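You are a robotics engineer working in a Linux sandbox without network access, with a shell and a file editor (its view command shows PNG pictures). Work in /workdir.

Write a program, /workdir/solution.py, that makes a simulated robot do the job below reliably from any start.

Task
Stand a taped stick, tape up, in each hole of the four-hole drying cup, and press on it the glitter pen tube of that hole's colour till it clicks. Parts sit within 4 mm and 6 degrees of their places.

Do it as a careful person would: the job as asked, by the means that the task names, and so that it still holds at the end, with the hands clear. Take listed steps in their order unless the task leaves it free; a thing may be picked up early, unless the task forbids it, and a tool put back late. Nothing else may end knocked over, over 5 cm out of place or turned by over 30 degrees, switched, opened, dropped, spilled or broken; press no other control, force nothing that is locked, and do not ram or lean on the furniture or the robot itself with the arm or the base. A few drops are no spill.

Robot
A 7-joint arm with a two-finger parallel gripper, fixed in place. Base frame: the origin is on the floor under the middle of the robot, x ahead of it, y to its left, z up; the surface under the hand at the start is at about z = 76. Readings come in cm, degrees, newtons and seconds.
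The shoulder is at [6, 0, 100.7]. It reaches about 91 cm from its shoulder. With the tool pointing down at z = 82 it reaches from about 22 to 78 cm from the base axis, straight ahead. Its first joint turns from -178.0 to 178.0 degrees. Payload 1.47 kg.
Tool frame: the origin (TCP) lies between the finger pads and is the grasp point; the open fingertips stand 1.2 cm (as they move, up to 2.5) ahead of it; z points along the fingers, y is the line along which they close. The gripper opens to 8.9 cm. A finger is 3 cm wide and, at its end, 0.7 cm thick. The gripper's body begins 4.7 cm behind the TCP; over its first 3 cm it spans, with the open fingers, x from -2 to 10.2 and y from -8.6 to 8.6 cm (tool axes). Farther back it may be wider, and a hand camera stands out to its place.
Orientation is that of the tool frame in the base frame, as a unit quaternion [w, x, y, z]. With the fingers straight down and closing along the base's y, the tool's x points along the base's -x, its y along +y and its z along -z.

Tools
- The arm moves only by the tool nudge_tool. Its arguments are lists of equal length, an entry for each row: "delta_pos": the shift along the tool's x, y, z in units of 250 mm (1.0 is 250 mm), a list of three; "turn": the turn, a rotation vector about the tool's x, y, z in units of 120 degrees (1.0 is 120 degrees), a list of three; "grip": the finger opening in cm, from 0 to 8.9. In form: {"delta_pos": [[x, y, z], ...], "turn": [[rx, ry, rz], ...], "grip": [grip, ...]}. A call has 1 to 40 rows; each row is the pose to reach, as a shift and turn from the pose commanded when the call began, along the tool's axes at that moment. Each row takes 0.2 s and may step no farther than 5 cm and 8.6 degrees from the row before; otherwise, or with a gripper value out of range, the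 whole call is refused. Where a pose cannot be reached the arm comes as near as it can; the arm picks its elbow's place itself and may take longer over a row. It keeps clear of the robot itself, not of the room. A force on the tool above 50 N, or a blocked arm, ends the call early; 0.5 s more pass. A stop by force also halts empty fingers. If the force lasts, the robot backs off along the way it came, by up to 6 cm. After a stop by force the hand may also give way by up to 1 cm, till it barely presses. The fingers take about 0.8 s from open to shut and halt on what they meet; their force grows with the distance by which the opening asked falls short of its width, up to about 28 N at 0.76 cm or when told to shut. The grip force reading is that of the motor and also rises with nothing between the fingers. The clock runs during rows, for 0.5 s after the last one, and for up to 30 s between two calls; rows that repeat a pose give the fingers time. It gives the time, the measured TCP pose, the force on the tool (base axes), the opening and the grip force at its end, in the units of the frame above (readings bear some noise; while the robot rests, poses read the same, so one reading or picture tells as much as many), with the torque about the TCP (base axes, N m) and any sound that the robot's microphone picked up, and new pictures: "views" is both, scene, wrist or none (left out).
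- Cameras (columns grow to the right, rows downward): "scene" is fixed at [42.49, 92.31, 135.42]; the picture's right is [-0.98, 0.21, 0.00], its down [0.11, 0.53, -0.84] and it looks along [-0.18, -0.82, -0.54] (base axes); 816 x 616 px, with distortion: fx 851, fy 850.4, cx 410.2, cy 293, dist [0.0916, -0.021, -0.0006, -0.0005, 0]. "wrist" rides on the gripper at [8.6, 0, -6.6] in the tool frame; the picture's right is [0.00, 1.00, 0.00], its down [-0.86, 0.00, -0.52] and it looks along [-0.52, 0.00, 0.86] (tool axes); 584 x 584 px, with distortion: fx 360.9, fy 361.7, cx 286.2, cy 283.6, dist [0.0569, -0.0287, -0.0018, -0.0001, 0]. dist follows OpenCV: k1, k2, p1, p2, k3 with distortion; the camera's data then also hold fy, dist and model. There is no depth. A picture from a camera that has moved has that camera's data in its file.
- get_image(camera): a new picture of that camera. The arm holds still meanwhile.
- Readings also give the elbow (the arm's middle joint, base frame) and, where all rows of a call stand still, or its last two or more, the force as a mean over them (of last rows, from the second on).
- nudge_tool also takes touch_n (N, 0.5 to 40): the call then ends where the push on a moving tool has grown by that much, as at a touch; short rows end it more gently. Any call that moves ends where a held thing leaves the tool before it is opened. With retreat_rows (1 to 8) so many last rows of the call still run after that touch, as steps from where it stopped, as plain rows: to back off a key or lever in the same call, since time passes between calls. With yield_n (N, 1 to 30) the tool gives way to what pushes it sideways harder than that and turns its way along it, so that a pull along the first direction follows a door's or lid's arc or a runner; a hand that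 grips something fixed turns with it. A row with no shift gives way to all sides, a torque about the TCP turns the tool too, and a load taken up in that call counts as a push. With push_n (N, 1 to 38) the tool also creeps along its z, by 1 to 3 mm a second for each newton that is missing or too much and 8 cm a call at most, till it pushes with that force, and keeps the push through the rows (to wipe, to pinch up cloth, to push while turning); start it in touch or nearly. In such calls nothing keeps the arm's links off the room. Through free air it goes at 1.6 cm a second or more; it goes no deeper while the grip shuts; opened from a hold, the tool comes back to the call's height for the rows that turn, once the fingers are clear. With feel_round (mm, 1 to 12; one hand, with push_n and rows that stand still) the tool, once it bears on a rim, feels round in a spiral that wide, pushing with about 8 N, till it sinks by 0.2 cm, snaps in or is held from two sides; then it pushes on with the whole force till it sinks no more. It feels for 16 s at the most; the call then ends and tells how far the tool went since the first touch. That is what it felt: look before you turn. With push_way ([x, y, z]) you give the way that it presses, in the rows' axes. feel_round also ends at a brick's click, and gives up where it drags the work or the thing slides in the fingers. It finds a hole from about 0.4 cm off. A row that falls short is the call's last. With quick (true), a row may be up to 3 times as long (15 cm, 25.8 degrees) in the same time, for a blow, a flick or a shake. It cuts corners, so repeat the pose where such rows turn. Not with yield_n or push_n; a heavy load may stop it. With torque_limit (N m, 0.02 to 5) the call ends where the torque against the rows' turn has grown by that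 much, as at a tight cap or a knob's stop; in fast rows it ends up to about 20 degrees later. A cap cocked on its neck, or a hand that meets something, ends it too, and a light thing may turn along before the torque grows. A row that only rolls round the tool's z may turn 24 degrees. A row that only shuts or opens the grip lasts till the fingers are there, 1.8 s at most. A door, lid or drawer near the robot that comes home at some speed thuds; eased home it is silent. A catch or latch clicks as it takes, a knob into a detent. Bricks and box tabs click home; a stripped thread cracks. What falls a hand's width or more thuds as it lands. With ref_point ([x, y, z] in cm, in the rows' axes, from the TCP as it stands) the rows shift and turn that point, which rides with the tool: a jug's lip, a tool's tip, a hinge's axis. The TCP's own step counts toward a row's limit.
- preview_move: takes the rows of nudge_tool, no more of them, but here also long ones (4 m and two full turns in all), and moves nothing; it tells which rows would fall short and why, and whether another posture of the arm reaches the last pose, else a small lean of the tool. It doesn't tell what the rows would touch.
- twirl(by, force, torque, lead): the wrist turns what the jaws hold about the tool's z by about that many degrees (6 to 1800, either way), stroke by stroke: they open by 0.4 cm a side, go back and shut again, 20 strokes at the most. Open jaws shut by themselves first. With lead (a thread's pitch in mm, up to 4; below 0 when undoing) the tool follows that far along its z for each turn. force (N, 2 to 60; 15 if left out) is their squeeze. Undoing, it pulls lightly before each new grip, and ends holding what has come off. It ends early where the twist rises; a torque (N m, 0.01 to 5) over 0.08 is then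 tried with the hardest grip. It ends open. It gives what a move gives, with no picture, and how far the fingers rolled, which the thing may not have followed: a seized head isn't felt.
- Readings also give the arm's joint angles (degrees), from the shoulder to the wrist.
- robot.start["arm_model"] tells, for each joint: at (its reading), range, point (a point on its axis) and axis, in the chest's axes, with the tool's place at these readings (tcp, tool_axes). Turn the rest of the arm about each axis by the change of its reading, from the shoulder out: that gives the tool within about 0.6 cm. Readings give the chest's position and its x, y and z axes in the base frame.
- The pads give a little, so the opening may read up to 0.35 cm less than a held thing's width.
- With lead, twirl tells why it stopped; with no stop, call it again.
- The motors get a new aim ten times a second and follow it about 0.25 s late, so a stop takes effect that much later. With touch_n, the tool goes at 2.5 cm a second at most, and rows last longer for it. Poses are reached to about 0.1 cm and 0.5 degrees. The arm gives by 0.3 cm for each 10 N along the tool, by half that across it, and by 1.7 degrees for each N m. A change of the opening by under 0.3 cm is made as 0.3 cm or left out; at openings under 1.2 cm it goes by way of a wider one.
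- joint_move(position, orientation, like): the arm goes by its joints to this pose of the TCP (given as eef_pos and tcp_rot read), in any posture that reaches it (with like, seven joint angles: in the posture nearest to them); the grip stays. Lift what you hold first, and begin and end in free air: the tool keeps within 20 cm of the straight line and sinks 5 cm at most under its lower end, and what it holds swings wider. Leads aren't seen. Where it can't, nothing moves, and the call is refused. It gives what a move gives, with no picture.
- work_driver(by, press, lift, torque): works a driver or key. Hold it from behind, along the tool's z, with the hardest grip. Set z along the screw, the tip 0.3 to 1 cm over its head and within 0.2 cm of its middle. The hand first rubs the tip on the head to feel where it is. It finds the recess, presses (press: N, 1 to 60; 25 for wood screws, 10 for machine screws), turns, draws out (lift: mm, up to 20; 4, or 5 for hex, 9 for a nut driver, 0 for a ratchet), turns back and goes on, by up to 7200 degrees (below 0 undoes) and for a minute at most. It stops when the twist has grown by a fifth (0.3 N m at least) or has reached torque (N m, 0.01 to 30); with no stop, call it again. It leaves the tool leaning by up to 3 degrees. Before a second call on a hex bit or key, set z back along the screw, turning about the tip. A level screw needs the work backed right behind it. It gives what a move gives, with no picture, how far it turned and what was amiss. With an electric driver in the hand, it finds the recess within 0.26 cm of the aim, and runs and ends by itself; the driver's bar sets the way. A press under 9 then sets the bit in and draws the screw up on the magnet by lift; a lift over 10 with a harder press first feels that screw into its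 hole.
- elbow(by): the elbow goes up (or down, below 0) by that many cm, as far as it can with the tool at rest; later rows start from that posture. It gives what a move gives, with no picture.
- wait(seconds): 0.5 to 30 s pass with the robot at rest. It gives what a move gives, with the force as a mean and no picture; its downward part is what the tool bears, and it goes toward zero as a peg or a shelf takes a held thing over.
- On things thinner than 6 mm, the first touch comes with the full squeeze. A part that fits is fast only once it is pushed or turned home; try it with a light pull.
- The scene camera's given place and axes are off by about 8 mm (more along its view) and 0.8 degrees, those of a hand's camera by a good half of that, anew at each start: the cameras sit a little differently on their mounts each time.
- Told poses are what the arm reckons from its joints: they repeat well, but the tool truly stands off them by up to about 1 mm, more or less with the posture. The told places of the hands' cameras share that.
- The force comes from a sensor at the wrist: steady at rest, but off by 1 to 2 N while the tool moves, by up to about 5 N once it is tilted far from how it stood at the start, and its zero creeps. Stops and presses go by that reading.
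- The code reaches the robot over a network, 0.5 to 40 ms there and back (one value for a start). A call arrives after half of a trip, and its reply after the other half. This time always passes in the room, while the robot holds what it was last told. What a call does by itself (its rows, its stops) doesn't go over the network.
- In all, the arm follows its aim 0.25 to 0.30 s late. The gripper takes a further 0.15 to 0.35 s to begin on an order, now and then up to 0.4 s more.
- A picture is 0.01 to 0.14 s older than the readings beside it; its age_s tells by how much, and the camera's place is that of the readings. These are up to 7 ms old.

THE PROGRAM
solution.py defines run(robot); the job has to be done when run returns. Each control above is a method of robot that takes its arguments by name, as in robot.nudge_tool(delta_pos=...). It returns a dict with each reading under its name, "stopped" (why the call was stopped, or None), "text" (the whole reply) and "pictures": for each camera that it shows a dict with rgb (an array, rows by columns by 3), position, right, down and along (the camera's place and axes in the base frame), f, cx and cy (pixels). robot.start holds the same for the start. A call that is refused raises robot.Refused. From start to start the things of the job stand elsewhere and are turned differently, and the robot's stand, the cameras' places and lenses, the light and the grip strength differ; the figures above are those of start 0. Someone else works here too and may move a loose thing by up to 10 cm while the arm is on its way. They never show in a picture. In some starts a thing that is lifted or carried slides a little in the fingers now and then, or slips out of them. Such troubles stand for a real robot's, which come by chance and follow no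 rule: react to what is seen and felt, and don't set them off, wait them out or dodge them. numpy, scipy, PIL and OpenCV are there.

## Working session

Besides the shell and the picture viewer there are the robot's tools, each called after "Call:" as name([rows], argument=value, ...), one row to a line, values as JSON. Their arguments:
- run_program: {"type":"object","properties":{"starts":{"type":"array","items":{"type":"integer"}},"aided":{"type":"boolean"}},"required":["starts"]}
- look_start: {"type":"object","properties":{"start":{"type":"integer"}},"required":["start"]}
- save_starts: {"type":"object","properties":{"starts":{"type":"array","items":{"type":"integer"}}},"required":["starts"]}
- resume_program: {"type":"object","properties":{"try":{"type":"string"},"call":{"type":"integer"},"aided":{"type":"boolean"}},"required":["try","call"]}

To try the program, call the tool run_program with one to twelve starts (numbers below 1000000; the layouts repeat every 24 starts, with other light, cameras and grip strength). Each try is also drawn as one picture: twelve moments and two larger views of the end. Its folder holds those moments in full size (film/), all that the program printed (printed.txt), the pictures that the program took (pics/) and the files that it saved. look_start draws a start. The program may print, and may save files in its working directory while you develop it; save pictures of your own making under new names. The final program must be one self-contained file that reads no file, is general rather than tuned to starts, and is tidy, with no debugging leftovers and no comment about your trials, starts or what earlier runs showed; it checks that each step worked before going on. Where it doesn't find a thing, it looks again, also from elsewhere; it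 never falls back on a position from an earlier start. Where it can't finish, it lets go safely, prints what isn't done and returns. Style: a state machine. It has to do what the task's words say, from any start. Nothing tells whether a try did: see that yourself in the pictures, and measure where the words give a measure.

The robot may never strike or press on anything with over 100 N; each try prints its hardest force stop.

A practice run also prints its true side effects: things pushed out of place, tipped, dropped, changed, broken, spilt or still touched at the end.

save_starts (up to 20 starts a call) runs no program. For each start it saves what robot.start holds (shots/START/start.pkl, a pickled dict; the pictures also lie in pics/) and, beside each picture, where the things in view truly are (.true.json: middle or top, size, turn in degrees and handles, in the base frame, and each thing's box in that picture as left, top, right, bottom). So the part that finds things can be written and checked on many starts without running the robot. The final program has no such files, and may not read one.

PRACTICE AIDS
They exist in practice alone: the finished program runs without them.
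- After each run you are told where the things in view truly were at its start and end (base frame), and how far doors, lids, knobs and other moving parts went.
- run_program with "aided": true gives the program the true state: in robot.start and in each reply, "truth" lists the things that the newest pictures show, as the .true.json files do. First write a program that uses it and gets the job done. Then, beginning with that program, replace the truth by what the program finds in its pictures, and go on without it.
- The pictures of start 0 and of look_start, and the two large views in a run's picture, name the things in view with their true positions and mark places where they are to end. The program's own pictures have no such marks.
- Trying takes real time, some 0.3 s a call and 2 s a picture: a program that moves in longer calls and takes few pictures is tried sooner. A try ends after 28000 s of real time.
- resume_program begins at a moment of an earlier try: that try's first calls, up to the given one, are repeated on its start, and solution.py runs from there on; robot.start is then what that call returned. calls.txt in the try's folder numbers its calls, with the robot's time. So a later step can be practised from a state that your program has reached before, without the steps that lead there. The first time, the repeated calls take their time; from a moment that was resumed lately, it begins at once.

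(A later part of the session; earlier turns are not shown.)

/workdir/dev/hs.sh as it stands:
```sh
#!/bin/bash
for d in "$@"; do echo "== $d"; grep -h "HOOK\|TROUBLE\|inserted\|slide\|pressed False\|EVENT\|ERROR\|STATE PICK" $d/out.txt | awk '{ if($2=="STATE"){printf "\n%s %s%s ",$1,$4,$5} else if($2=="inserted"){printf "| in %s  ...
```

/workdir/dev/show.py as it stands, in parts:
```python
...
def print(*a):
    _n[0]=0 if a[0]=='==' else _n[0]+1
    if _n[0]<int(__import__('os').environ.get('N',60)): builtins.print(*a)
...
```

Call:
run_program(starts=[72,79,80,81], aided=true)

```text
start 72: the program ran to its end; ended at 1183 s after 776 calls; force stops 0; side effects: none; picture: runs/022_start72/film.png
truly, at the start (base frame, cm): four-hole drying cup middle [39.3, 40.4, 81.6], turned -112.0 degrees; taped stick middle [17.6, 50.7, 84.8], turned -46.0 degrees; taped stick middle [20.5, 47.7, 84.8], turned -46.0 degrees; taped stick middle [23.5, 44.7, 84.8], turned -46.0 degrees; taped stick middle [26.4, 41.6, 84.8], turned -46.0 degrees; glitter pen tube middle [50.6, 23.3, 84.8], turned -33.0 degrees; glitter pen tube middle [43.6, 27.8, 84.8], turned -33.0 degrees; glitter pen tube middle [54.2, 21.0, 84.8], turned -33.0 degrees; glitter pen tube middle [47.1, 25.5, 84.8], turned -33.0 degrees; peg block middle [48.9, 24.4, 78.3], turned -33.0 degrees
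truly, at the end (base frame, cm): four-hole drying cup middle [39.3, 40.4, 81.6], turned -112.0 degrees; taped stick middle [36.6, 39.2, 86.4], turned -65.0 degrees; taped stick middle [40.4, 37.7, 86.4], turned -60.0 degrees; taped stick middle [38.1, 43.0, 86.4], turned -11.0 degrees; taped stick middle [41.9, 41.6, 86.4], turned -59.0 degrees; glitter pen tube middle [41.9, 41.6, 98.7], turned 16.0 degrees; glitter pen tube middle [40.5, 36.8, 94.2], turned -69.0 degrees; glitter pen tube middle [36.6, 39.3, 98.7], turned 3.0 degrees; glitter pen tube middle [38.1, 43.0, 98.7], turned 98.0 degrees; peg block middle [48.9, 24.4, 78.3], turned -33.0 degrees; stick block middle [22.0, 46.2, 77.8], turned -46.0 degrees; wooden coaster middle [55.9, 49.5, 76.4], turned -50.0 degrees; tile coaster middle [64.3, 41.0, 76.4], turned -41.0 degrees
truly, parts that move: scale tare button slides from 0 (shut) to 2 (open) mm: -0 at the start, -0 to -0 on the way, -0 at the end
The part has shifted in the fingers.
INSERT: the part did not go in
The part has shifted in the fingers.
The part has shifted in the fingers.
INSERT: the part did not go in
The part has shifted in the fingers.
The part has shifted in the fingers.
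The part has shifted in the fingers.
The part has shifted in the fingers.
RELEASE: the part does not stand in its place
The part has shifted in the fingers.
The part has shifted in the fingers.
INSERT: the part did not go in
INSERT: the part did not go in
INSERT: the part did not go in
INSERT: the part did not go in
INSERT: the part did not go in
PUT_DOWN: there is no clear way for the hand
PUT_DOWN: there is no clear way for the hand
PUT_DOWN: there is no clear way for the hand
Not done: tube of the orange hole

start 79: the program ran to its end; ended at 762 s after 513 calls; force stops 0; side effects: none; picture: runs/022_start79/film.png
truly, at the start (base frame, cm): four-hole drying cup middle [45.7, 35.5, 81.6], turned 71.0 degrees; taped stick middle [30.6, 52.6, 84.8], turned -46.0 degrees; taped stick middle [33.6, 49.6, 84.8], turned -46.0 degrees; taped stick middle [36.5, 46.6, 84.8], turned -46.0 degrees; taped stick middle [39.5, 43.6, 84.8], turned -46.0 degrees; glitter pen tube middle [64.5, 17.7, 84.8], turned -32.0 degrees; glitter pen tube middle [57.4, 22.2, 84.8], turned -32.0 degrees; glitter pen tube middle [68.1, 15.4, 84.8], turned -32.0 degrees; glitter pen tube middle [61.0, 19.9, 84.8], turned -32.0 degrees; peg block middle [62.8, 18.8, 78.3], turned -32.0 degrees
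truly, at the end (base frame, cm): four-hole drying cup middle [45.4, 35.7, 81.6], turned 77.0 degrees; taped stick middle [43.0, 34.3, 86.4], turned -58.0 degrees; taped stick middle [43.9, 38.1, 86.4], turned -36.0 degrees; taped stick middle [47.0, 33.3, 86.5], turned -73.0 degrees; taped stick middle [48.0, 37.3, 86.4], turned -67.0 degrees; glitter pen tube middle [43.0, 34.3, 98.7], turned 39.0 degrees; glitter pen tube middle [43.9, 38.1, 98.7], turned 126.0 degrees; glitter pen tube middle [48.0, 37.3, 98.7], turned -98.0 degrees; glitter pen tube middle [47.2, 33.5, 98.7], turned 31.0 degrees; stick block middle [35.0, 48.1, 77.8], turned -45.0 degrees
truly, parts that move: scale tare button slides from 0 (shut) to 2 (open) mm: -0 at the start, -0 to -0 on the way, -0 at the end
The part has shifted in the fingers.
The part has shifted in the fingers.
INSERT: the part has slid down in the fingers
The part has shifted in the fingers.
The part has shifted in the fingers.
INSERT: the part has slid down in the fingers
INSERT: the part did not go in
The part has shifted in the fingers.
The part has shifted in the fingers.
PRESS: the tube met nothing firm
RELEASE: the part does not stand in its place
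The part has shifted in the fingers.
The part has shifted in the fingers.
INSERT: the part has slid down in the fingers
All four sticks stand in the cup, each with its tube on.

start 80: the program ran to its end; ended at 511 s after 349 calls; force stops 0; side effects: none; picture: runs/022_start80/film.png
truly, at the start (base frame, cm): four-hole drying cup middle [46.7, 46.6, 81.6], turned 169.0 degrees; taped stick middle [27.0, 60.5, 84.8], turned -40.0 degrees; taped stick middle [30.2, 57.9, 84.8], turned -40.0 degrees; taped stick middle [33.5, 55.2, 84.8], turned -40.0 degrees; taped stick middle [36.7, 52.5, 84.8], turned -40.0 degrees; glitter pen tube middle [65.0, 36.1, 84.8], turned -23.0 degrees; glitter pen tube middle [57.3, 39.4, 84.8], turned -23.0 degrees; glitter pen tube middle [68.9, 34.5, 84.8], turned -23.0 degrees; glitter pen tube middle [61.1, 37.8, 84.8], turned -23.0 degrees; stick block middle [31.8, 56.5, 77.8], turned -40.0 degrees
truly, at the end (base frame, cm): four-hole drying cup middle [46.7, 46.6, 81.6], turned 169.0 degrees; taped stick middle [44.3, 45.0, 86.4], turned -60.0 degrees; taped stick middle [45.1, 48.9, 86.4], turned -83.0 degrees; taped stick middle [48.3, 44.2, 86.4], turned -59.0 degrees; taped stick middle [49.1, 48.2, 86.4], turned -65.0 degrees; glitter pen tube middle [48.3, 44.2, 98.7], turned -16.0 degrees; glitter pen tube middle [44.3, 44.9, 98.7], turned -6.0 degrees; glitter pen tube middle [45.1, 48.9, 98.7], turned -13.0 degrees; glitter pen tube middle [49.1, 48.2, 98.7], turned 81.0 degrees; stick block middle [31.8, 56.5, 77.8], turned -40.0 degrees
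truly, parts that move: scale tare button slides from 0 (shut) to 2 (open) mm: -0 at the start, -0 to -0 on the way, -0 at the end
The part has shifted in the fingers.
The part has shifted in the fingers.
INSERT: the part did not go in
The part has shifted in the fingers.
INSERT: the part did not go in
The part has shifted in the fingers.
The part has shifted in the fingers.
The part has shifted in the fingers.
All four sticks stand in the cup, each with its tube on.

start 81: the program ran to its end; ended at 1157 s after 674 calls; force stops 0; side effects: none; picture: runs/022_start81/film.png
truly, at the start (base frame, cm): four-hole drying cup middle [50.5, 49.4, 81.6], turned -157.0 degrees; taped stick middle [27.5, 54.4, 84.8], turned -46.0 degrees; taped stick middle [30.5, 51.4, 84.8], turned -46.0 degrees; taped stick middle [33.4, 48.3, 84.8], turned -46.0 degrees; taped stick middle [36.3, 45.3, 84.8], turned -46.0 degrees; glitter pen tube middle [67.7, 29.9, 84.8], turned -24.0 degrees; glitter pen tube middle [60.0, 33.3, 84.8], turned -24.0 degrees; glitter pen tube middle [71.6, 28.2, 84.8], turned -24.0 degrees; glitter pen tube middle [63.9, 31.6, 84.8], turned -24.0 degrees; stick block middle [31.9, 49.8, 77.8], turned -46.0 degrees
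truly, at the end (base frame, cm): four-hole drying cup middle [50.5, 49.4, 81.6], turned -156.0 degrees; taped stick middle [47.8, 50.5, 86.4], turned -63.0 degrees; taped stick middle [41.5, 47.7, 76.3], turned -27.0 degrees; taped stick middle [53.2, 48.3, 86.4], turned -77.0 degrees; taped stick middle [51.6, 52.1, 86.4], turned -51.0 degrees; glitter pen tube middle [53.2, 48.3, 98.7], turned 27.0 degrees; glitter pen tube middle [60.1, 33.3, 84.8], turned -24.0 degrees; glitter pen tube middle [47.8, 50.5, 98.7], turned 95.0 degrees; glitter pen tube middle [51.6, 52.1, 98.7], turned 75.0 degrees; stick block middle [31.9, 49.8, 77.8], turned -46.0 degrees
truly, parts that move: scale tare button slides from 0 (shut) to 2 (open) mm: -0 at the start, -0 to -0 on the way, -0 at the end
INSERT: the part did not go in
The part has shifted in the fingers.
The part has shifted in the fingers.
RELEASE: the part does not stand in its place
PICK_FALLEN: the fingers did not close on the part
PICK_FALLEN: the fingers did not close on the part
PICK_FALLEN: the fingers did not close on the part
PICK_FALLEN: the fallen part does not show from near by
PICK_FALLEN: the fingers did not close on the part
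PICK_FALLEN: the fallen part does not show from near by
INSERT: the part has slid down in the fingers
The part has shifted in the fingers.
INSERT: the part did not go in
The part has shifted in the fingers.
RELEASE: the part does not stand in its place
The part has shifted in the fingers.
Not done: stick of the orange hole, tube of the orange hole
```

```bash
cd /workdir && dev/hs.sh runs/022_* | sed 's/STATE//' | cut -c1-260
```

```text
== runs/022_start72

33 ('stick','teal')  HOOK early 3.78 0 3.09; s3.94 s0.33 s0.32 s-0.11 | in T -0.41 
67 ('stick','yellow')  HOOK late 4.90 0 2.98; s0.60 s0.58 | in T 4.90  TROUBLE the part did not go in; s4.79 s0.34 s0.59 s0.11 | in T -0.23 
115 ('stick','orange')  HOOK late 2.87 0 3.00; s0.98 s-0.29 | in T 2.86 
145 ('stick','red')  HOOK early 3.75 0 3.07; s3.28 s0.32 s-0.11 s0.11 | in T 0.23 
179 ('tube','yellow')  HOOK late 2.88 0 2.19; s0.30 s-0.09 | in T 3.15  TROUBLE the part did not go in; s2.10 s0.28 s0.09 s0.46 | in T 0.77 
231 ('tube','teal')  HOOK early 4.75 0 3.06; s3.52 s0.68 s0.44 s-0.10 | in T 0.62 
271 ('tube','red')  HOOK early 3.56 0 3.09; s2.92 s0.49 s-0.10 s0.10 | in T 0.35 
310 ('tube','orange')  HOOK both 3.99 -7.29 3.00; s15.39 s0.06 s-0.16 s-0.05 | in T -0.74  pressed False 26.60;  TROUBLE the part does not stand in its place; 
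380 ('tube','orange') s-4.87 s-0.10 s3.32 s1.05 | in F -1.33 | in F -1.35 | in F -1.29 | in F -1.34 | in F -1.37 | in F -1.31 | in F -1.40  TROUBLE the part did not go in; s-4.25 s-0.14 | in F -1.23 | in F -1.32 | in F -1.31 | in F -1.38 | in F -1.32 | in F -1

== runs/022_start79

33 ('stick','red')  HOOK late 4.09 0 3.01; s-0.05 s-0.11 | in T 4.09 
63 ('stick','yellow')  HOOK swing 0 -6.66 3.03; s8.76 s0.07 s0.07 s0.07 | in T -0.11 
98 ('stick','orange')  HOOK both 4.13 -9.02 3.03; s27.13 s0.06 s-0.16 s0.06 | in T 12.86  TROUBLE the part has slid down in the fingers; s-3.66 s0.08 s0.26 s0.08 | in T 0.06 
148 ('stick','teal')  HOOK swing 0 -6.86 3.04; s10.02 s0.07 s0.05 s-0.07 | in T 0.02 
183 ('tube','red')  HOOK late 5.01 0 3.05; s0.26 s-0.10 | in T 5.09  TROUBLE the part has slid down in the fingers; s0.00 s0.00 | in T 3.02 | in T 3.02 | in T 3.02 | in T 3.00 | in T 3.01 | in T 3.01 | in T 3.01  TROUBLE the part did not go in; s1.66 s0.50 s-0
263 ('tube','orange')  HOOK swing 0 -3.11 3.01; s2.05 s0.47 s0.28 s-0.09 | in T 0.43  pressed False 0.00;  TROUBLE the tube met nothing firm; s-0.11 s0.11 | in T 0.42  pressed False 27.10;  EVENT None ['heard: thud'] [43.93, 38.3, 105.51;  TROUBLE the part doe
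353 ('tube','orange') s-0.15 s0.05 | in T 0.05 
400 ('tube','yellow')  HOOK early 2.35 0 3.05; s2.14 s0.46 s-0.09 s0.09 | in T -0.09 
439 ('tube','teal')  HOOK both 2.87 6.55 3.04; s-4.96 s-0.13 s-0.13 s0.13 | in T 5.69  TROUBLE the part has slid down in the fingers; s0.00 s-0.00 | in T 3.01 | in T 3.01 | in T 3.00 | in T 3.01 | in F -1.37 | in T 3.01 | in T 0.12 

== runs/022_start80

30 ('stick','yellow')  HOOK late 1.12 0 3.13; s0.31 s-0.10 | in T 1.12 
60 ('stick','teal')  HOOK early 4.15 0 3.04; s3.76 s0.58 s-0.12 s0.12 | in T -0.19 
94 ('stick','red')  HOOK early 1.60 0 3.09; s2.06 s0.11 s-0.32 s0.11 | in T -0.52 
128 ('stick','orange')  HOOK late 1.83 0 3.09; s0.77 s-0.10 | in T 1.81 
158 ('tube','yellow')  HOOK late 1.82 0 2.24; s0.30 s-0.10 | in T 1.93  TROUBLE the part did not go in; s1.89 s0.30 s-0.30 s0.10 | in T -0.24 
211 ('tube','red')  HOOK late 3.73 0 3.19; s0.09 s0.10 | in T 3.82  TROUBLE the part did not go in; s3.09 s0.51 s0.07 s0.10 | in T 0.32 
266 ('tube','teal')  HOOK early 2.71 0 3.08; s1.77 s0.28 s0.29 s-0.09 | in T 0.80 
305 ('tube','orange')  HOOK swing 0 7.56 3.06; s-4.93 s-0.14 s0.71 s0.13 | in T -0.06 

== runs/022_start81

30 ('stick','yellow')  HOOK late 4.68 0 3.03; s0.72 s-0.10 | in T 4.68  TROUBLE the part did not go in; s4.41 s0.51 s-0.10 s0.10 | in T -0.23 
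78 ('stick','teal')  HOOK late 4.22 0 3.09; s0.51 s0.10 | in T 4.19 
108 ('stick','red')  HOOK swing 0 -5.53 3.07; s6.18 s0.73 s0.12 s0.11 | in T 2.14  EVENT None ['heard: thud'] [47.87, 50.47, 100.6;  TROUBLE the part does not stand in its place; 
167 ('stick','red') s-0.14 s0.08 | in T -0.01 
195 ('stick','orange')  TROUBLE the fingers did not close on the part; 
239 ('stick','orange')  TROUBLE the fingers did not close on the part; 
281 ('stick','orange')  TROUBLE the fingers did not close on the part; 
322 ('stick','orange')  TROUBLE the fallen part does not show from near; 
379 ('stick','orange')  TROUBLE the fingers did not close on the part; 
421 ('stick','orange')  TROUBLE the fallen part does not show from near; 
459 ('tube','yellow')  HOOK late 3.89 0 2.17; s0.13 s-0.26 | in T 4.00  TROUBLE the part has slid down in the fingers; s2.56 s0.47 s0.07 s0.09 | in T -0.03 
510 ('tube','red')  HOOK late 3.08 0 2.21; s-0.23 s0.09 | in T 3.18  TROUBLE the part did not go in; s2.61 s0.80 s-0.06 s0.09 | in T -0.05 
565 ('tube','teal')  HOOK both 4.18 3.59 3.00; s-0.20 s-0.07 | in T -0.30  pressed False 26.00;  TROUBLE the part does not stand in its place; 
629 ('tube','teal') s-4.47 s0.11 s-0.12 s0.11 | in T 0.06 
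```

```bash
cd /workdir && cat tmp/slides.py; python tmp/slides.py 'runs/019*'; python tmp/slides.py 'runs/021*'; echo; python tmp/slides.py 'runs/017*' | head -20; d=runs/022_start81; sed -n '/^108 STATE/,/^170 /p' $d/out.txt | grep -v " room\| slots" | cut -c1-160
```

```text
import sys,glob,pickle,numpy as np,os
for d in sorted(glob.glob(sys.argv[1])):
    if not os.path.exists(d+'/log.pkl'): continue
    n=int(d[5:8])
    try: L=pickle.load(open(d+'/log.pkl','rb'))
    except Exception as e: print(d,e); continue
    hook='HOOK' in open(d+'/out.txt').read() if os.path.exists(d+'/out.txt') else False
    out=[]
    for k,e in enumerate(L):
        r=e[1] if isinstance(e,tuple) else e
        if 'left the tool' in (r.get('stopped') or '') and not hook: out.append(('OUT',k,r['clock'],r['eef_pos'],r['stopped'][:18]))
        if r.get('pictures') and 0.4<r['width']<1.4 and r['grasp_force']>10:
            T=[t for t in r.get('truth',[]) if t['name'] in('taped stick','glitter pen tube') and np.hypot(*np.subtract(t['centre'],r['eef_pos'])[:2])<1.5 and t['centre'][2]>95]
            for t in T:
                top=t['centre'][2]+(8.25 if 'stick' in t['name'] else 7)
                out.append((t['name'][:5],k,r['clock'],round(top-r['eef_pos'][2],2),t['tilt']))
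    print(d,'hook' if hook else '',[o[1:] for o in out[::3]] if not hook else '')
runs/019_start38  [(45, 69.9, 2.94, 0), (75, 128.8, 2.96, 0), (103, 174.6, 3.08, 0), (131, 219.4, 3.03, 0), (160, 269.6, 3.19, 0), (194, 317.9, 3.09, 0), (227, 364.7, 2.9, 0), (260, 411.3, 2.93, 0)]
runs/019_start4  [(44, 70.5, 3.06, 0), (72, 117.7, 3.02, 0), (100, 163.6, 3.01, 0), (127, 207.4, 2.9, 0), (155, 253.0, 2.97, 0), (189, 302.2, 2.0, 0), (222, 348.6, 3.1, 0), (255, 397.6, 3.06, 0)]
runs/019_start40  [(44, 69.1, 3.04, 0), (72, 113.9, 3.13, 0), (100, 161.2, 3.15, 0), (128, 206.4, 2.98, 0), (158, 261.5, 2.97, 1), (192, 310.4, 2.14, 0), (226, 357.8, 2.99, 0), (259, 405.0, 3.15, 0)]
runs/019_start66  [(44, 70.2, 3.08, 0), (72, 115.3, 3.13, 0), (100, 160.9, 3.05, 0), (128, 205.7, 3.0, 0), (158, 264.8, 2.14, 0), (193, 314.2, 2.91, 0), (226, 360.7, 2.89, 0), (259, 409.5, 3.11, 0)]
runs/019_start67  [(45, 68.3, 3.09, 0), (75, 122.0, 3.09, 0), (103, 166.9, 3.08, 0), (131, 211.4, 2.98, 0), (159, 258.2, 2.14, 0), (192, 305.1, 3.08, 0), (225, 350.5, 3.05, 0), (258, 394.8, 3.05, 0)]
runs/019_start69  [(44, 66.2, 3.05, 0), (72, 111.7, 3.11, 0), (100, 155.9, 3.05, 0), (129, 203.3, 3.0, 0), (157, 252.4, 3.07, 0), (190, 300.4, 2.93, 0), (223, 349.0, 2.98, 0), (256, 393.9, 2.97, 0)]
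runs/019_start70  [(45, 71.8, 3.03, 0), (73, 118.5, 2.92, 0), (101, 165.1, 3.12, 0), (129, 210.1, 3.04, 0), (156, 254.4, 2.19, 0), (190, 302.7, 3.07, 0), (223, 351.3, 2.97, 0), (256, 397.6, 3.16, 0)]
runs/019_start71  [(45, 70.0, 3.01, 0), (74, 117.6, 2.97, 0), (102, 165.7, 2.98, 0), (130, 210.1, 3.09, 0), (158, 255.2, 2.11, 0), (191, 302.9, 3.05, 0), (224, 348.3, 3.08, 0), (257, 395.4, 3.05, 0)]
runs/021_start75 hook 
runs/021_start76 hook 
runs/021_start77 hook 
runs/021_start78 hook 

runs/017_start38  [(45, 69.2, 1.23, 0), (104, 173.1, 1.14, 0), (132, 218.1, 1.28, 0), (159, 260.9, 1.23, 0), (426, 747.4, 0.93, 0), (459, 790.3, 1.24, 0), (492, 833.1, 1.09, 0)]
runs/017_start4  [(44, 70.6, 1.32, 0), (72, 113.2, 1.18, 1), (100, 155.5, 1.26, 0), (128, 197.6, 1.19, 0), (156, 239.1, 1.02, 0), (188, 281.8, 1.22, 0), (221, 325.3, 1.21, 0), (254, 366.8, 1.2, 0)]
runs/017_start40  [(44, 67.9, 1.22, 0), (71, 107.7, -2.06, 0), (127, 167.3, -1.98, 5), (184, 228.7, -1.99, 5), (240, 288.1, -1.87, 6), (296, 346.7, -2.06, 10), (439, 520.8, 1.29, 0), (467, 562.4, 1.27, 0), (495, 605.5, 1.31, 0), (528, 648.1, 1.2, 0), (562, 692.5, 1.16, 0)]
runs/017_start62  [(45, 69.0, 1.31, 0), (75, 120.8, 1.28, 0), (103, 162.3, 1.29, 0), (131, 203.1, 1.29, 0), (159, 244.2, 1.17, 0), (193, 292.8, 1.17, 0), (226, 335.5, 1.12, 0), (259, 379.0, 1.27, 0)]
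runs/017_start63  [(44, 65.8, 1.24, 0), (71, 105.7, 1.16, 0), (99, 146.8, 1.28, 0), (126, 186.4, 1.2, 0), (154, 227.3, 1.16, 0), (186, 268.9, 1.14, 0), (218, 311.9, 1.3, 0), (250, 354.1, 1.31, 0)]
runs/017_start64  [(44, 66.3, 1.27, 0), (71, 106.5, 1.18, 0), (99, 148.3, 1.13, 0), (126, 189.0, 1.3, 0), (154, 233.6, 1.28, 0), (187, 276.3, 1.29, 0), (220, 319.0, 1.29, 0), (254, 364.9, 1.13, 0)]
runs/017_start65  [(45, 68.6, 1.16, 0), (75, 120.5, 1.27, 0), (103, 162.2, 1.16, 0), (131, 204.6, 1.19, 0), (159, 245.8, 1.19, 0), (192, 289.8, 1.07, 0), (225, 332.8, 1.22, 0), (258, 374.9, 1.2, 0)]
runs/017_start66  [(44, 66.0, 1.29, 0), (71, 108.2, 1.27, 0), (99, 150.8, 1.34, 0), (127, 192.3, 1.22, 0), (155, 236.7, 1.03, 1), (188, 280.6, 1.26, 0), (221, 324.8, -1.66, 0), (294, 444.1, -1.68, 13), (368, 565.3, -1.71, 13), (442, 686.5, -1.92, 9), (516, 808.3, -1.89, 12), (590, 931.5, -2.15, 11), (694, 1104.1, 1.09, 0)]
runs/017_start67  [(45, 66.8, 1.31, 0), (75, 117.9, 1.3, 0), (103, 159.9, 1.14, 0), (131, 200.8, 1.34, 0), (159, 243.7, 1.28, 0), (191, 284.7, 1.26, 1), (224, 326.7, 1.29, 0), (257, 372.0, 1.2, 0)]
runs/017_start68  [(44, 68.9, 1.26, 0), (72, 110.5, 1.29, 0), (99, 152.2, 1.26, 0), (128, 195.6, 1.22, 0), (156, 239.8, 1.18, 0), (188, 281.9, 1.18, 0), (221, 325.6, 1.23, 0), (254, 370.0, 1.27, 0)]
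108 STATE NEXT_PART ('stick', 'teal')
108 STATE PICK ('stick', 'red')
109 delivery 0.00 0 5.50 0.60
112 standing [30.47 51.37 93.1 ] 0.92 -144.11 -139.82
115 standing [30.44 51.38 93.1 ] 0.90 -139.54 -139.82
117 HOOK swing 0 -5.53 3.07
121 STATE CARRY ('stick', 'red')
121 delivery 0.00 0 5.50 0.60
126 cup [0.04 0.01 0.  ] 0.95 1.00
126 tip [-1.18  0.09] 0.71
126 slide 6.18 False
126 tip [-0.14 -0.03] 0.59
126 slide 0.73 False
126 delivery 0.00 0 2.20 0.60
131 cup [ 0.01 -0.03 -0.02] 0.95 1.00
131 tip [-0.02  0.03] 0.50
131 slide 0.12 False
131 tip [-0.02  0.  ] 0.50
131 slide 0.11 False
134 cup [-0.04  0.05  0.02] 0.98 1.00
134 STATE INSERT ('stick', 'red')
138 inserted True 2.14 [-0.2, -0.1, 1.1]
138 probe [0. 0. 0.] Probe.HOME [-0.2, -0.1, 1.1]
138 STATE RELEASE ('stick', 'red')
139 EVENT None ['heard: thud'] [47.87, 50.47, 100.63]
143 standing [47.56 50.97 94.7 ] 0.00 -136.83 -140.00
148 standing [47.87 50.98 94.7 ] 0.00 167.37 -140.00
148 TROUBLE the part does not stand in its place
148 STATE RECOVER ('stick', 'red')
148 STATE SURVEY ('stick', 'red')
161 cup [ 0.02 -0.04  0.02] 0.98 1.00
161 STATE TAKE_STOCK ('stick', 'red')
161 loose (None, ([27.53, 54.4 , 93.1 ]), -141) ('red', ([71.52, 28.21, 91.8 ]), 0) ('orange', ([60.04, 33.32, 91.8 ]), 19) ('yellow', ([63.89, 31.57, 91.8 ]), 
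161 STATE SEARCH ('stick', 'red')
167 standing [47.8 50.9 94.7] 0.00 -169.76 -140.00
167 standing [49.88 46.83 94.7 ] 0.00 46.92 -140.00
167 fallen [45.33 55.37 76.48] [38.25 40.5  77.54] 0.91
167 outline 0.85
167 fitted [45.2  55.08 76.47] [37.87 40.3  76.71]
167 STATE NEXT_PART ('stick', 'red')
167 STATE PICK ('stick', 'red')
168 delivery 0.00 0 5.50 0.60
171 standing [27.54 54.41 93.1 ] 0.92 -146.01 -141.36
174 standing [27.52 54.37 93.1 ] 0.91 -140.64 -141.36
178 STATE CARRY ('stick', 'red')
178 delivery 0.00 0 5.50 0.60
183 cup [ 0.    0.   -0.03] 0.95 1.00
183 tip [ 0.02 -0.12] 0.44
183 slide -0.14 False
183 tip [-0.02  0.  ] 0.44
183 slide 0.08 False
186 cup [-0.02 -0.01  0.02] 0.98 1.00
186 STATE INSERT ('stick', 'red')
190 inserted True -0.01 [-0.2, -0.4, 1.4]
190 probe [0. 0. 0.] Probe.HOME [-0.2, -0.4, 1.4]
190 STATE RELEASE ('stick', 'red')
195 standing [47.78 50.49 94.7 ] 0.91 -139.97 -140.00
195 STATE NEXT_PART ('stick', 'red')
195 STATE PICK_FALLEN ('stick', 'orange')
211 examined [45.2  55.08 76.49] [37.85 40.31 76.58] 0.72
211 fetch 0 115 16.21 -1
216 touched True 0.01
217 TROUBLE the fingers did not close on the part
217 STATE RECOVER ('stick', 'orange')
218 untangle [-96.6 -19.9 151.2 133.   75.4  15.6 -75.9]
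219 untangled [38.4, -28.4, 8.8, 114.1, 6.4, 68.9, -5.0] [32.31, 32.71, 119.95] None
219 STATE SURVEY ('stick', 'orange')
233 cup [ 0.01 -0.   -0.01] 0.96 1.00
233 STATE TAKE_STOCK ('stick', 'orange')
233 loose ('red', ([71.5 , 28.23, 91.8 ]), 1) ('orange', ([60.03, 33.31, 91.8 ]), 20) ('yellow', ([63.88, 31.59, 91.8 ]), 46) ('teal', ([67.71, 29.94, 91.8 ]), 
233 STATE SEARCH ('stick', 'orange')
239 standing [49.87 46.86 94.7 ] 0.00 44.48 -140.00
239 fallen [37.99 40.41 76.21] [45.37 55.15 76.95] 0.91
239 outline 0.84
239 fitted [37.88 40.37 76.67] [45.21 55.15 76.46]
239 STATE NEXT_PART ('stick', 'orange')
239 STATE PICK_FALLEN ('stick', 'orange')
254 examined [45.22 55.08 76.43] [37.87 40.3  76.58] 0.73
254 fetch 0 115 16.21 -1
260 touched True -0.03
261 TROUBLE the fingers did not close on the part
261 STATE RECOVER ('stick', 'orange')
262 STATE SURVEY ('stick', 'orange')
275 cup [ 0.02 -0.01  0.02] 0.86 1.00
275 STATE TAKE_STOCK ('stick', 'orange')
275 loose ('red', ([71.56, 28.23, 91.8 ]), 1) ('orange', ([60.02, 33.35, 91.8 ]), 19) ('yellow', ([63.81, 31.64, 91.8 ]), 44) ('teal', ([67.69, 29.94, 91.8 ]), 
275 STATE SEARCH ('stick', 'orange')
281 standing [49.87 46.88 94.7 ] 0.00 48.09 -140.00
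281 fallen [38.05 40.4  76.25] [45.02 55.34 77.  ] 0.90
281 outline 0.78
281 fitted [37.88 40.43 76.57] [45.27 55.18 76.55]
281 STATE NEXT_PART ('stick', 'orange')
281 STATE PICK_FALLEN ('stick', 'orange')
296 examined [45.19 55.07 76.44] [37.84 40.3  76.59] 0.73
296 fetch 0 115 16.21 -1
301 touched True 0.05
302 TROUBLE the fingers did not close on the part
302 STATE RECOVER ('stick', 'orange')
303 STATE SURVEY ('stick', 'orange')
316 cup [-0.    0.   -0.04] 0.86 1.00
316 STATE TAKE_STOCK ('stick', 'orange')
316 loose ('red', ([71.56, 28.23, 91.8 ]), 0) ('orange', ([60.  , 33.39, 91.8 ]), 18) ('yellow', ([63.78, 31.68, 91.8 ]), 44) ('teal', ([67.69, 29.95, 91.8 ]), 
316 STATE SEARCH ('stick', 'orange')
322 standing [49.89 46.87 94.7 ] 0.00 50.68 -140.00
322 fallen [82.72 46.93 78.81] [74.21 42.67 92.29] 0.70
322 outline 0.42
322 fitted [82.88 46.5  76.78] [73.88 42.51 90.02]
322 STATE NEXT_PART ('stick', 'orange')
322 STATE PICK_FALLEN ('stick', 'orange')
338 examined [82.88 46.68 77.02] [74.46 44.46 91.04] 0.22
338 TROUBLE the fallen part does not show from near by
338 STATE RECOVER ('stick', 'orange')
339 untangle [-131.5  -43.6  151.5   56.1   19.5   84.1 -156.4]
340 untangled [39.6, -27.9, -4.1, 113.9, -3.3, 68.9, 2.8] [40.98, 23.19, 120.01] None
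340 STATE SURVEY ('stick', 'orange')
354 cup [-0.05  0.01  0.02] 0.93 1.00
354 STATE TAKE_STOCK ('stick', 'orange')
354 loose ('red', ([71.56, 28.23, 91.8 ]), 0) ('orange', ([60.03, 33.37, 91.8 ]), 20) ('yellow', ([63.87, 31.64, 91.8 ]), 48) ('teal', ([67.71, 29.94, 91.8 ]), 
354 STATE SEARCH ('stick', 'orange')
360 standing [49.84 46.88 94.7 ] 0.00 50.12 -140.00
360 fallen [31.41 13.6  77.99] [41.32 17.77 90.51] 0.58
360 outline 0.27
360 STATE SURVEY ('stick', 'orange')
373 cup [ 0.02  0.01 -0.  ] 0.96 1.00
373 STATE TAKE_STOCK ('stick', 'orange')
373 loose ('red', ([71.52, 28.25, 91.8 ]), 0) ('orange', ([60.04, 33.34, 91.8 ]), 20) ('yellow', ([63.89, 31.61, 91.8 ]), 46) ('teal', ([67.7 , 29.94, 91.8 ]), 
373 STATE SEARCH ('stick', 'orange')
379 standing [49.87 46.86 94.7 ] 0.00 44.85 -140.00
379 fallen [45.22 55.32 76.26] [38.07 40.47 77.09] 0.91
379 outline 0.84
379 fitted [45.18 55.09 76.5 ] [37.86 40.31 76.72]
379 STATE NEXT_PART ('stick', 'orange')
379 STATE PICK_FALLEN ('stick', 'orange')
394 examined [45.19 55.08 76.45] [37.84 40.31 76.56] 0.73
394 fetch 0 115 16.21 -1
400 touched True -0.01
401 TROUBLE the fingers did not close on the part
401 STATE RECOVER ('stick', 'orange')
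402 STATE SURVEY ('stick', 'orange')
415 cup [-0.02  0.03  0.02] 0.93 1.00
415 STATE TAKE_STOCK ('stick', 'orange')
415 loose ('red', ([71.56, 28.23, 91.8 ]), 0) ('orange', ([60.04, 33.37, 91.8 ]), 20) ('yellow', ([63.87, 31.66, 91.8 ]), 48) ('teal', ([67.73, 29.96, 91.8 ]), 
415 STATE SEARCH ('stick', 'orange')
421 standing [48.99 46.92 94.7 ] 0.00 31.01 -140.00
421 fallen [31.2  69.73 78.95] [31.72 62.46 93.75] 0.70
421 outline 0.46
421 fitted [31.98 70.41 78.91] [31.88 62.95 93.62]
421 STATE NEXT_PART ('stick', 'orange')
421 STATE PICK_FALLEN ('stick', 'orange')
437 examined [32.12 69.86 79.16] [32.35 62.79 94.07] 0.18
437 TROUBLE the fallen part does not show from near by
437 STATE RECOVER ('stick', 'orange')
438 untangle [ -92.9  -48.9  148.7   54.1   23.4   82.2 -117.3]
439 untangled [65.8, -27.8, 4.0, 113.7, 2.9, 68.9, -2.1] [19.28, 39.84, 120.03] None
439 STATE SURVEY ('stick', 'orange')
453 cup [ 0.03 -0.05 -0.02] 0.96 1.00
453 STATE TAKE_STOCK ('stick', 'orange')
453 loose ('red', ([71.52, 28.23, 91.8 ]), 0) ('orange', ([60.04, 33.32, 91.8 ]), 19) ('yellow', ([63.89, 31.59, 91.8 ]), 47) ('teal', ([67.72, 29.92, 91.8 ]), 
453 STATE SEARCH ('stick', 'orange')
459 standing [49.88 46.87 94.7 ] 0.00 52.06 -140.00
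459 fallen [38.02 40.44 76.3 ] [45.4 55.2 76.3] 0.91
459 outline 0.85
459 fitted [37.91 40.36 76.64] [45.23 55.14 76.54]
459 STATE NEXT_PART ('stick', 'orange')
459 STATE PICK ('tube', 'yellow')
460 delivery 0.00 0 5.10 0.60
463 standing [63.83 31.63 91.8 ] 0.55 47.15 47.33
466 standing [63.87 31.64 91.8 ] 0.65 46.63 47.33
468 HOOK late 3.89 0 2.17
471 STATE CARRY ('tube', 'yellow')
471 delivery 0.00 0 2.20 0.60
476 cup [-0.05  0.03 -0.03] 0.93 1.00
476 tip [-0.02  0.24] 0.63
476 slide 0.13 False
476 tip [0.06 0.  ] 0.63
476 slide -0.26 False
479 cup [ 0.01 -0.03  0.05] 0.52 0.72
479 STATE INSERT ('tube', 'yellow')
483 inserted True 4.00 [0.5, -0.3, 1.4]
483 TROUBLE the part has slid down in the fingers
483 STATE RECOVER ('tube', 'yellow')
484 STATE CARRY ('tube', 'yellow')
484 delivery 30.00 0 4.09 0.60
488 cup [ 0.04 -0.01  0.01] 0.93 1.00
488 tip [-0.58  0.  ] 0.65
488 slide 2.56 False
488 tip [-0.1   0.03] 0.66
488 slide 0.47 False
488 delivery 30.00 0 2.20 0.60
493 cup [-0.01  0.03  0.01] 0.93 1.00
493 tip [-0.02 -0.03] 0.59
493 slide 0.07 False
493 tip [-0.02  0.  ] 0.59
493 slide 0.09 False
496 cup [ 0.01 -0.01 -0.  ] 0.61 0.88
496 STATE INSERT ('tube', 'yellow')
500 inserted True -0.03 [0.4, -0.1, 1.7]
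500 probe [0. 0. 0.] Probe.HOME [0.4, -0.1, 1.7]
500 STATE PRESS ('tube', 'yellow')
504 pressed True 14.70
505 STATE RELEASE ('tube', 'yellow')
510 standing [ 51.52  52.12 105.7 ] 0.86 50.08 47.33
510 STATE NEXT_PART ('tube', 'yellow')
510 STATE PICK ('tube', 'red')
511 delivery 0.00 0 5.10 0.60
514 standing [71.52 28.18 91.8 ] 0.77 0.25 0.28
517 standing [71.57 28.19 91.8 ] 0.80 -1.16 0.28
519 HOOK late 3.08 0 2.21
522 STATE CARRY ('tube', 'red')
522 delivery 0.00 0 2.20 0.60
528 cup [-0.04  0.    0.03] 0.92 1.00
528 tip [0.06 0.09] 0.41
528 slide -0.23 False
528 tip [-0.02  0.  ] 0.41
528 slide 0.09 False
531 cup [ 0.05 -0.04 -0.07] 0.85 1.00
531 STATE INSERT ('tube', 'red')
535 inserted True 3.18 [0.0, 0.0, 1.2]
536 probe [0. 0. 0.] Probe.RIM [0.4, -0.4, 0.2]
536 TROUBLE the part did not go in
536 STATE RECOVER ('tube', 'red')
537 STATE CARRY ('tube', 'red')
537 delivery 30.00 0 5.18 0.58
542 cup [-0.03  0.04  0.1 ] 0.90 1.00
542 tip [-0.62 -0.06] 0.47
542 slide 2.61 False
542 tip [-0.18  0.  ] 0.50
542 slide 0.80 False
542 delivery 45.00 0 2.20 0.60
548 cup [ 0.   -0.   -0.01] 0.93 1.00
548 tip [0.02 0.15] 0.53
548 slide -0.06 False
548 tip [-0.02  0.  ] 0.54
548 slide 0.09 False
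551 cup [ 0.02 -0.02 -0.06] 0.61 0.88
551 STATE INSERT ('tube', 'red')
555 inserted True -0.05 [0.2, 0.1, 1.8]
555 probe [0. 0. 0.] Probe.HOME [0.2, 0.1, 1.8]
555 STATE PRESS ('tube', 'red')
559 pressed True 16.50
560 STATE RELEASE ('tube', 'red')
565 standing [ 47.8   50.42 105.7 ] 0.86 0.58 0.28
565 STATE NEXT_PART ('tube', 'red')
565 STATE PICK ('tube', 'teal')
566 delivery 45.00 0 5.50 0.60
569 standing [67.67 29.85 91.8 ] 0.87 173.55 170.54
572 standing [67.78 29.91 91.8 ] 0.88 179.59 170.54
574 HOOK both 4.18 3.59 3.00
578 STATE CARRY ('tube', 'teal')
578 delivery 45.00 0 5.50 0.60
584 cup [-0.02  0.03  0.03] 0.91 1.00
584 tip [0.06 0.06] 0.35
584 slide -0.20 False
584 tip [0.02 0.  ] 0.34
584 slide -0.07 False
587 cup [-0.01 -0.02 -0.  ] 0.77 1.00
587 STATE INSERT ('tube', 'teal')
591 inserted True -0.30 [0.8, -1.3, 1.2]
591 probe [0. 0. 0.] Probe.HOME [0.8, -1.3, 1.2]
591 STATE PRESS ('tube', 'teal')
598 pressed False 26.00
599 STATE RELEASE ('tube', 'teal')
604 standing [ 53.48  48.81 105.7 ] 0.00 -27.33 170.54
609 standing [ 52.82  48.09 105.7 ] 0.31 44.94 170.54
609 TROUBLE the part does not stand in its place
609 STATE RECOVER ('tube', 'teal')
609 STATE SURVEY ('tube', 'teal')
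622 cup [0.03 0.02 0.24] 0.81 1.00
622 STATE TAKE_STOCK ('tube', 'teal')
622 loose ('orange', ([60.07, 33.29, 91.8 ]), 20)
622 STATE SEARCH ('tube', 'teal')
629 standing [49.81 46.71 94.7 ] 0.00 43.08 -140.00
629 fallen [45.3  55.19 76.1 ] [38.18 40.34 76.99] 0.90
629 outline 0.84
629 fitted [45.19 55.07 76.5 ] [37.85 40.29 76.74]
629 standing [ 52.99  47.94 105.7 ] 0.24 37.55 170.54
629 fallen [53.34 46.57 88.39] [ 52.82  48.12 102.3 ] 0.79
629 outline 0.57
629 fitted [53.08 48.24 87.2 ] [ 53.08  48.24 101.2 ]
629 STATE NEXT_PART ('tube', 'teal')
629 STATE PICK ('tube', 'teal')
630 delivery 0.00 0 4.20 0.56
633 standing [ 53.08  48.29 101.2 ] 0.59 179.42 170.54
636 standing [ 53.04  48.25 101.2 ] 0.36 172.12 170.54
640 STATE CARRY ('tube', 'teal')
640 delivery 45.00 0 4.20 0.60
646 cup [ 0.01  0.01 -0.02] 0.91 1.00
646 tip [ 1.42 -0.06] 0.35
646 slide -4.47 False
646 tip [-0.02  0.  ] 0.34
646 slide 0.11 False
646 delivery 45.00 0 4.12 0.60
650 cup [-0.03  0.01  0.03] 0.90 1.00
650 tip [ 0.02 -0.03] 0.36
650 slide -0.12 False
650 tip [-0.02  0.  ] 0.35
650 slide 0.11 False
653 cup [ 0.01 -0.02 -0.04] 0.52 0.75
653 STATE INSERT ('tube', 'teal')
657 inserted True 0.06 [0.4, 0.0, 1.6]
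657 probe [0. 0. 0.] Probe.HOME [0.4, 0.0, 1.6]
657 STATE PRESS ('tube', 'teal')
661 pressed True 15.10
662 STATE RELEASE ('tube', 'teal')
665 untangle [-116.9  -28.5  143.5   72.1   46.1   70.9  -68.8]
666 untangled [37.1, -27.8, 5.9, 113.5, 4.1, 69.4, -3.3] [35.35, 29.99, 120.05] None
669 standing [ 53.15  48.34 105.7 ] 0.87 171.15 170.54
669 STATE NEXT_PART ('tube', 'teal')
669 STATE VERIFY None
674 cup [ 0.03 -0.01 -0.03] 0.91 1.00
674 standing [ 47.8   50.46 105.7 ] 0.85 0.58 0.28
674 standing [ 51.59  52.09 105.7 ] 0.85 48.86 47.33
674 standing [ 53.13  48.33 105.7 ] 0.86 170.55 170.54
674 END clock 1156.90 cpu 77.85
```

```bash
cd /workdir && python - <<'E'
import glob,re,numpy as np
S=[]
for d in sorted(glob.glob('runs/01[79]_*')+glob.glob('runs/021*')):
    if d[-2:] in('40','66','38') and '017' in d: continue
    prev=None
    for l in open(d+'/out.txt'):
        w=l.split()
        if len(w)>2 and w[1]=='tip' and w[0]!=prev:
            prev=w[0]; v=[float(x) for x in re.findall(r'-?\d+\.\d*',l)]; S.append(v[:3])
S=np.array(S); print(len(S)); print(np.percentile(np.abs(S[:,:2]),[50,90,99,100],axis=0).T, np.percentile(S[:,2],[0,5,50])); print(S[np.argsort(-np.abs(S[:,0]))[:6]])
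E
grep -n "find_fallen\|bare_places\|fit_held" src/*.py tmp/*.py dev/*.py | grep -v "^dev/sol" | cut -c1-150
```

```text
152
[[0.06   0.14   0.22   0.26  ]
 [0.03   0.09   0.1598 0.17  ]] [0.   0.   0.51]
[[-0.26  0.06  0.85]
 [-0.22  0.03  0.83]
 [-0.22  0.    1.07]
 [-0.22  0.09  1.05]
 [-0.2  -0.02  0.  ]
 [-0.18  0.06  1.08]]
src/b_vision.py:360:def fit_held(views, rod, pos, rot):
src/b_vision.py:397:def find_fallen(before, views, rod, centre):
src/b_vision.py:485:def bare_places(views, rod, centre):
src/e_job.py:227:        rod, score = find_fallen(self.first_views, self.views, rod, scene.cup)
src/e_job.py:294:        places = scene.handy_places(bare_places(self.views, rod, scene.cup), rod)
src/e_job.py:354:            arm.hold(fit_held(views, arm.held_now(), arm.measured, arm.rot))
tmp/e1.py:20:(between(B,'def fit_held_tip','# ---------------------------------------------------------------- finding a part that has fallen'),
tmp/e1.py:64:def fit_held(views, rod, pos, rot):
tmp/e3.py:24:def fit_held(views, rod, pos, rot):
tmp/e3.py:137:            arm.hold(fit_held(views, arm.held_now(), arm.measured, arm.rot))
tmp/fal.py:22:            f,s=find_fallen(B,V,rod,R.cup)
tmp/ff.py:25:            t0=time.time(); rod,sc=find_fallen(first,views,Rod(kind,[0,0,0],UP,c,hues[c] if kind is TUBE else TAPE_HUE),cup)
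tmp/t72.py:8:    f=fit_held(V,rod,pos,rot); print(k,f.middle,np.degrees(np.arccos(f.axis[2])),[(t['centre'],t['tilt']) for t in T])
tmp/theld.py:16:        tr.clear(); t0=time.time(); f=fit_held(V,rod,pos,rot); dt=time.time()-t0
```

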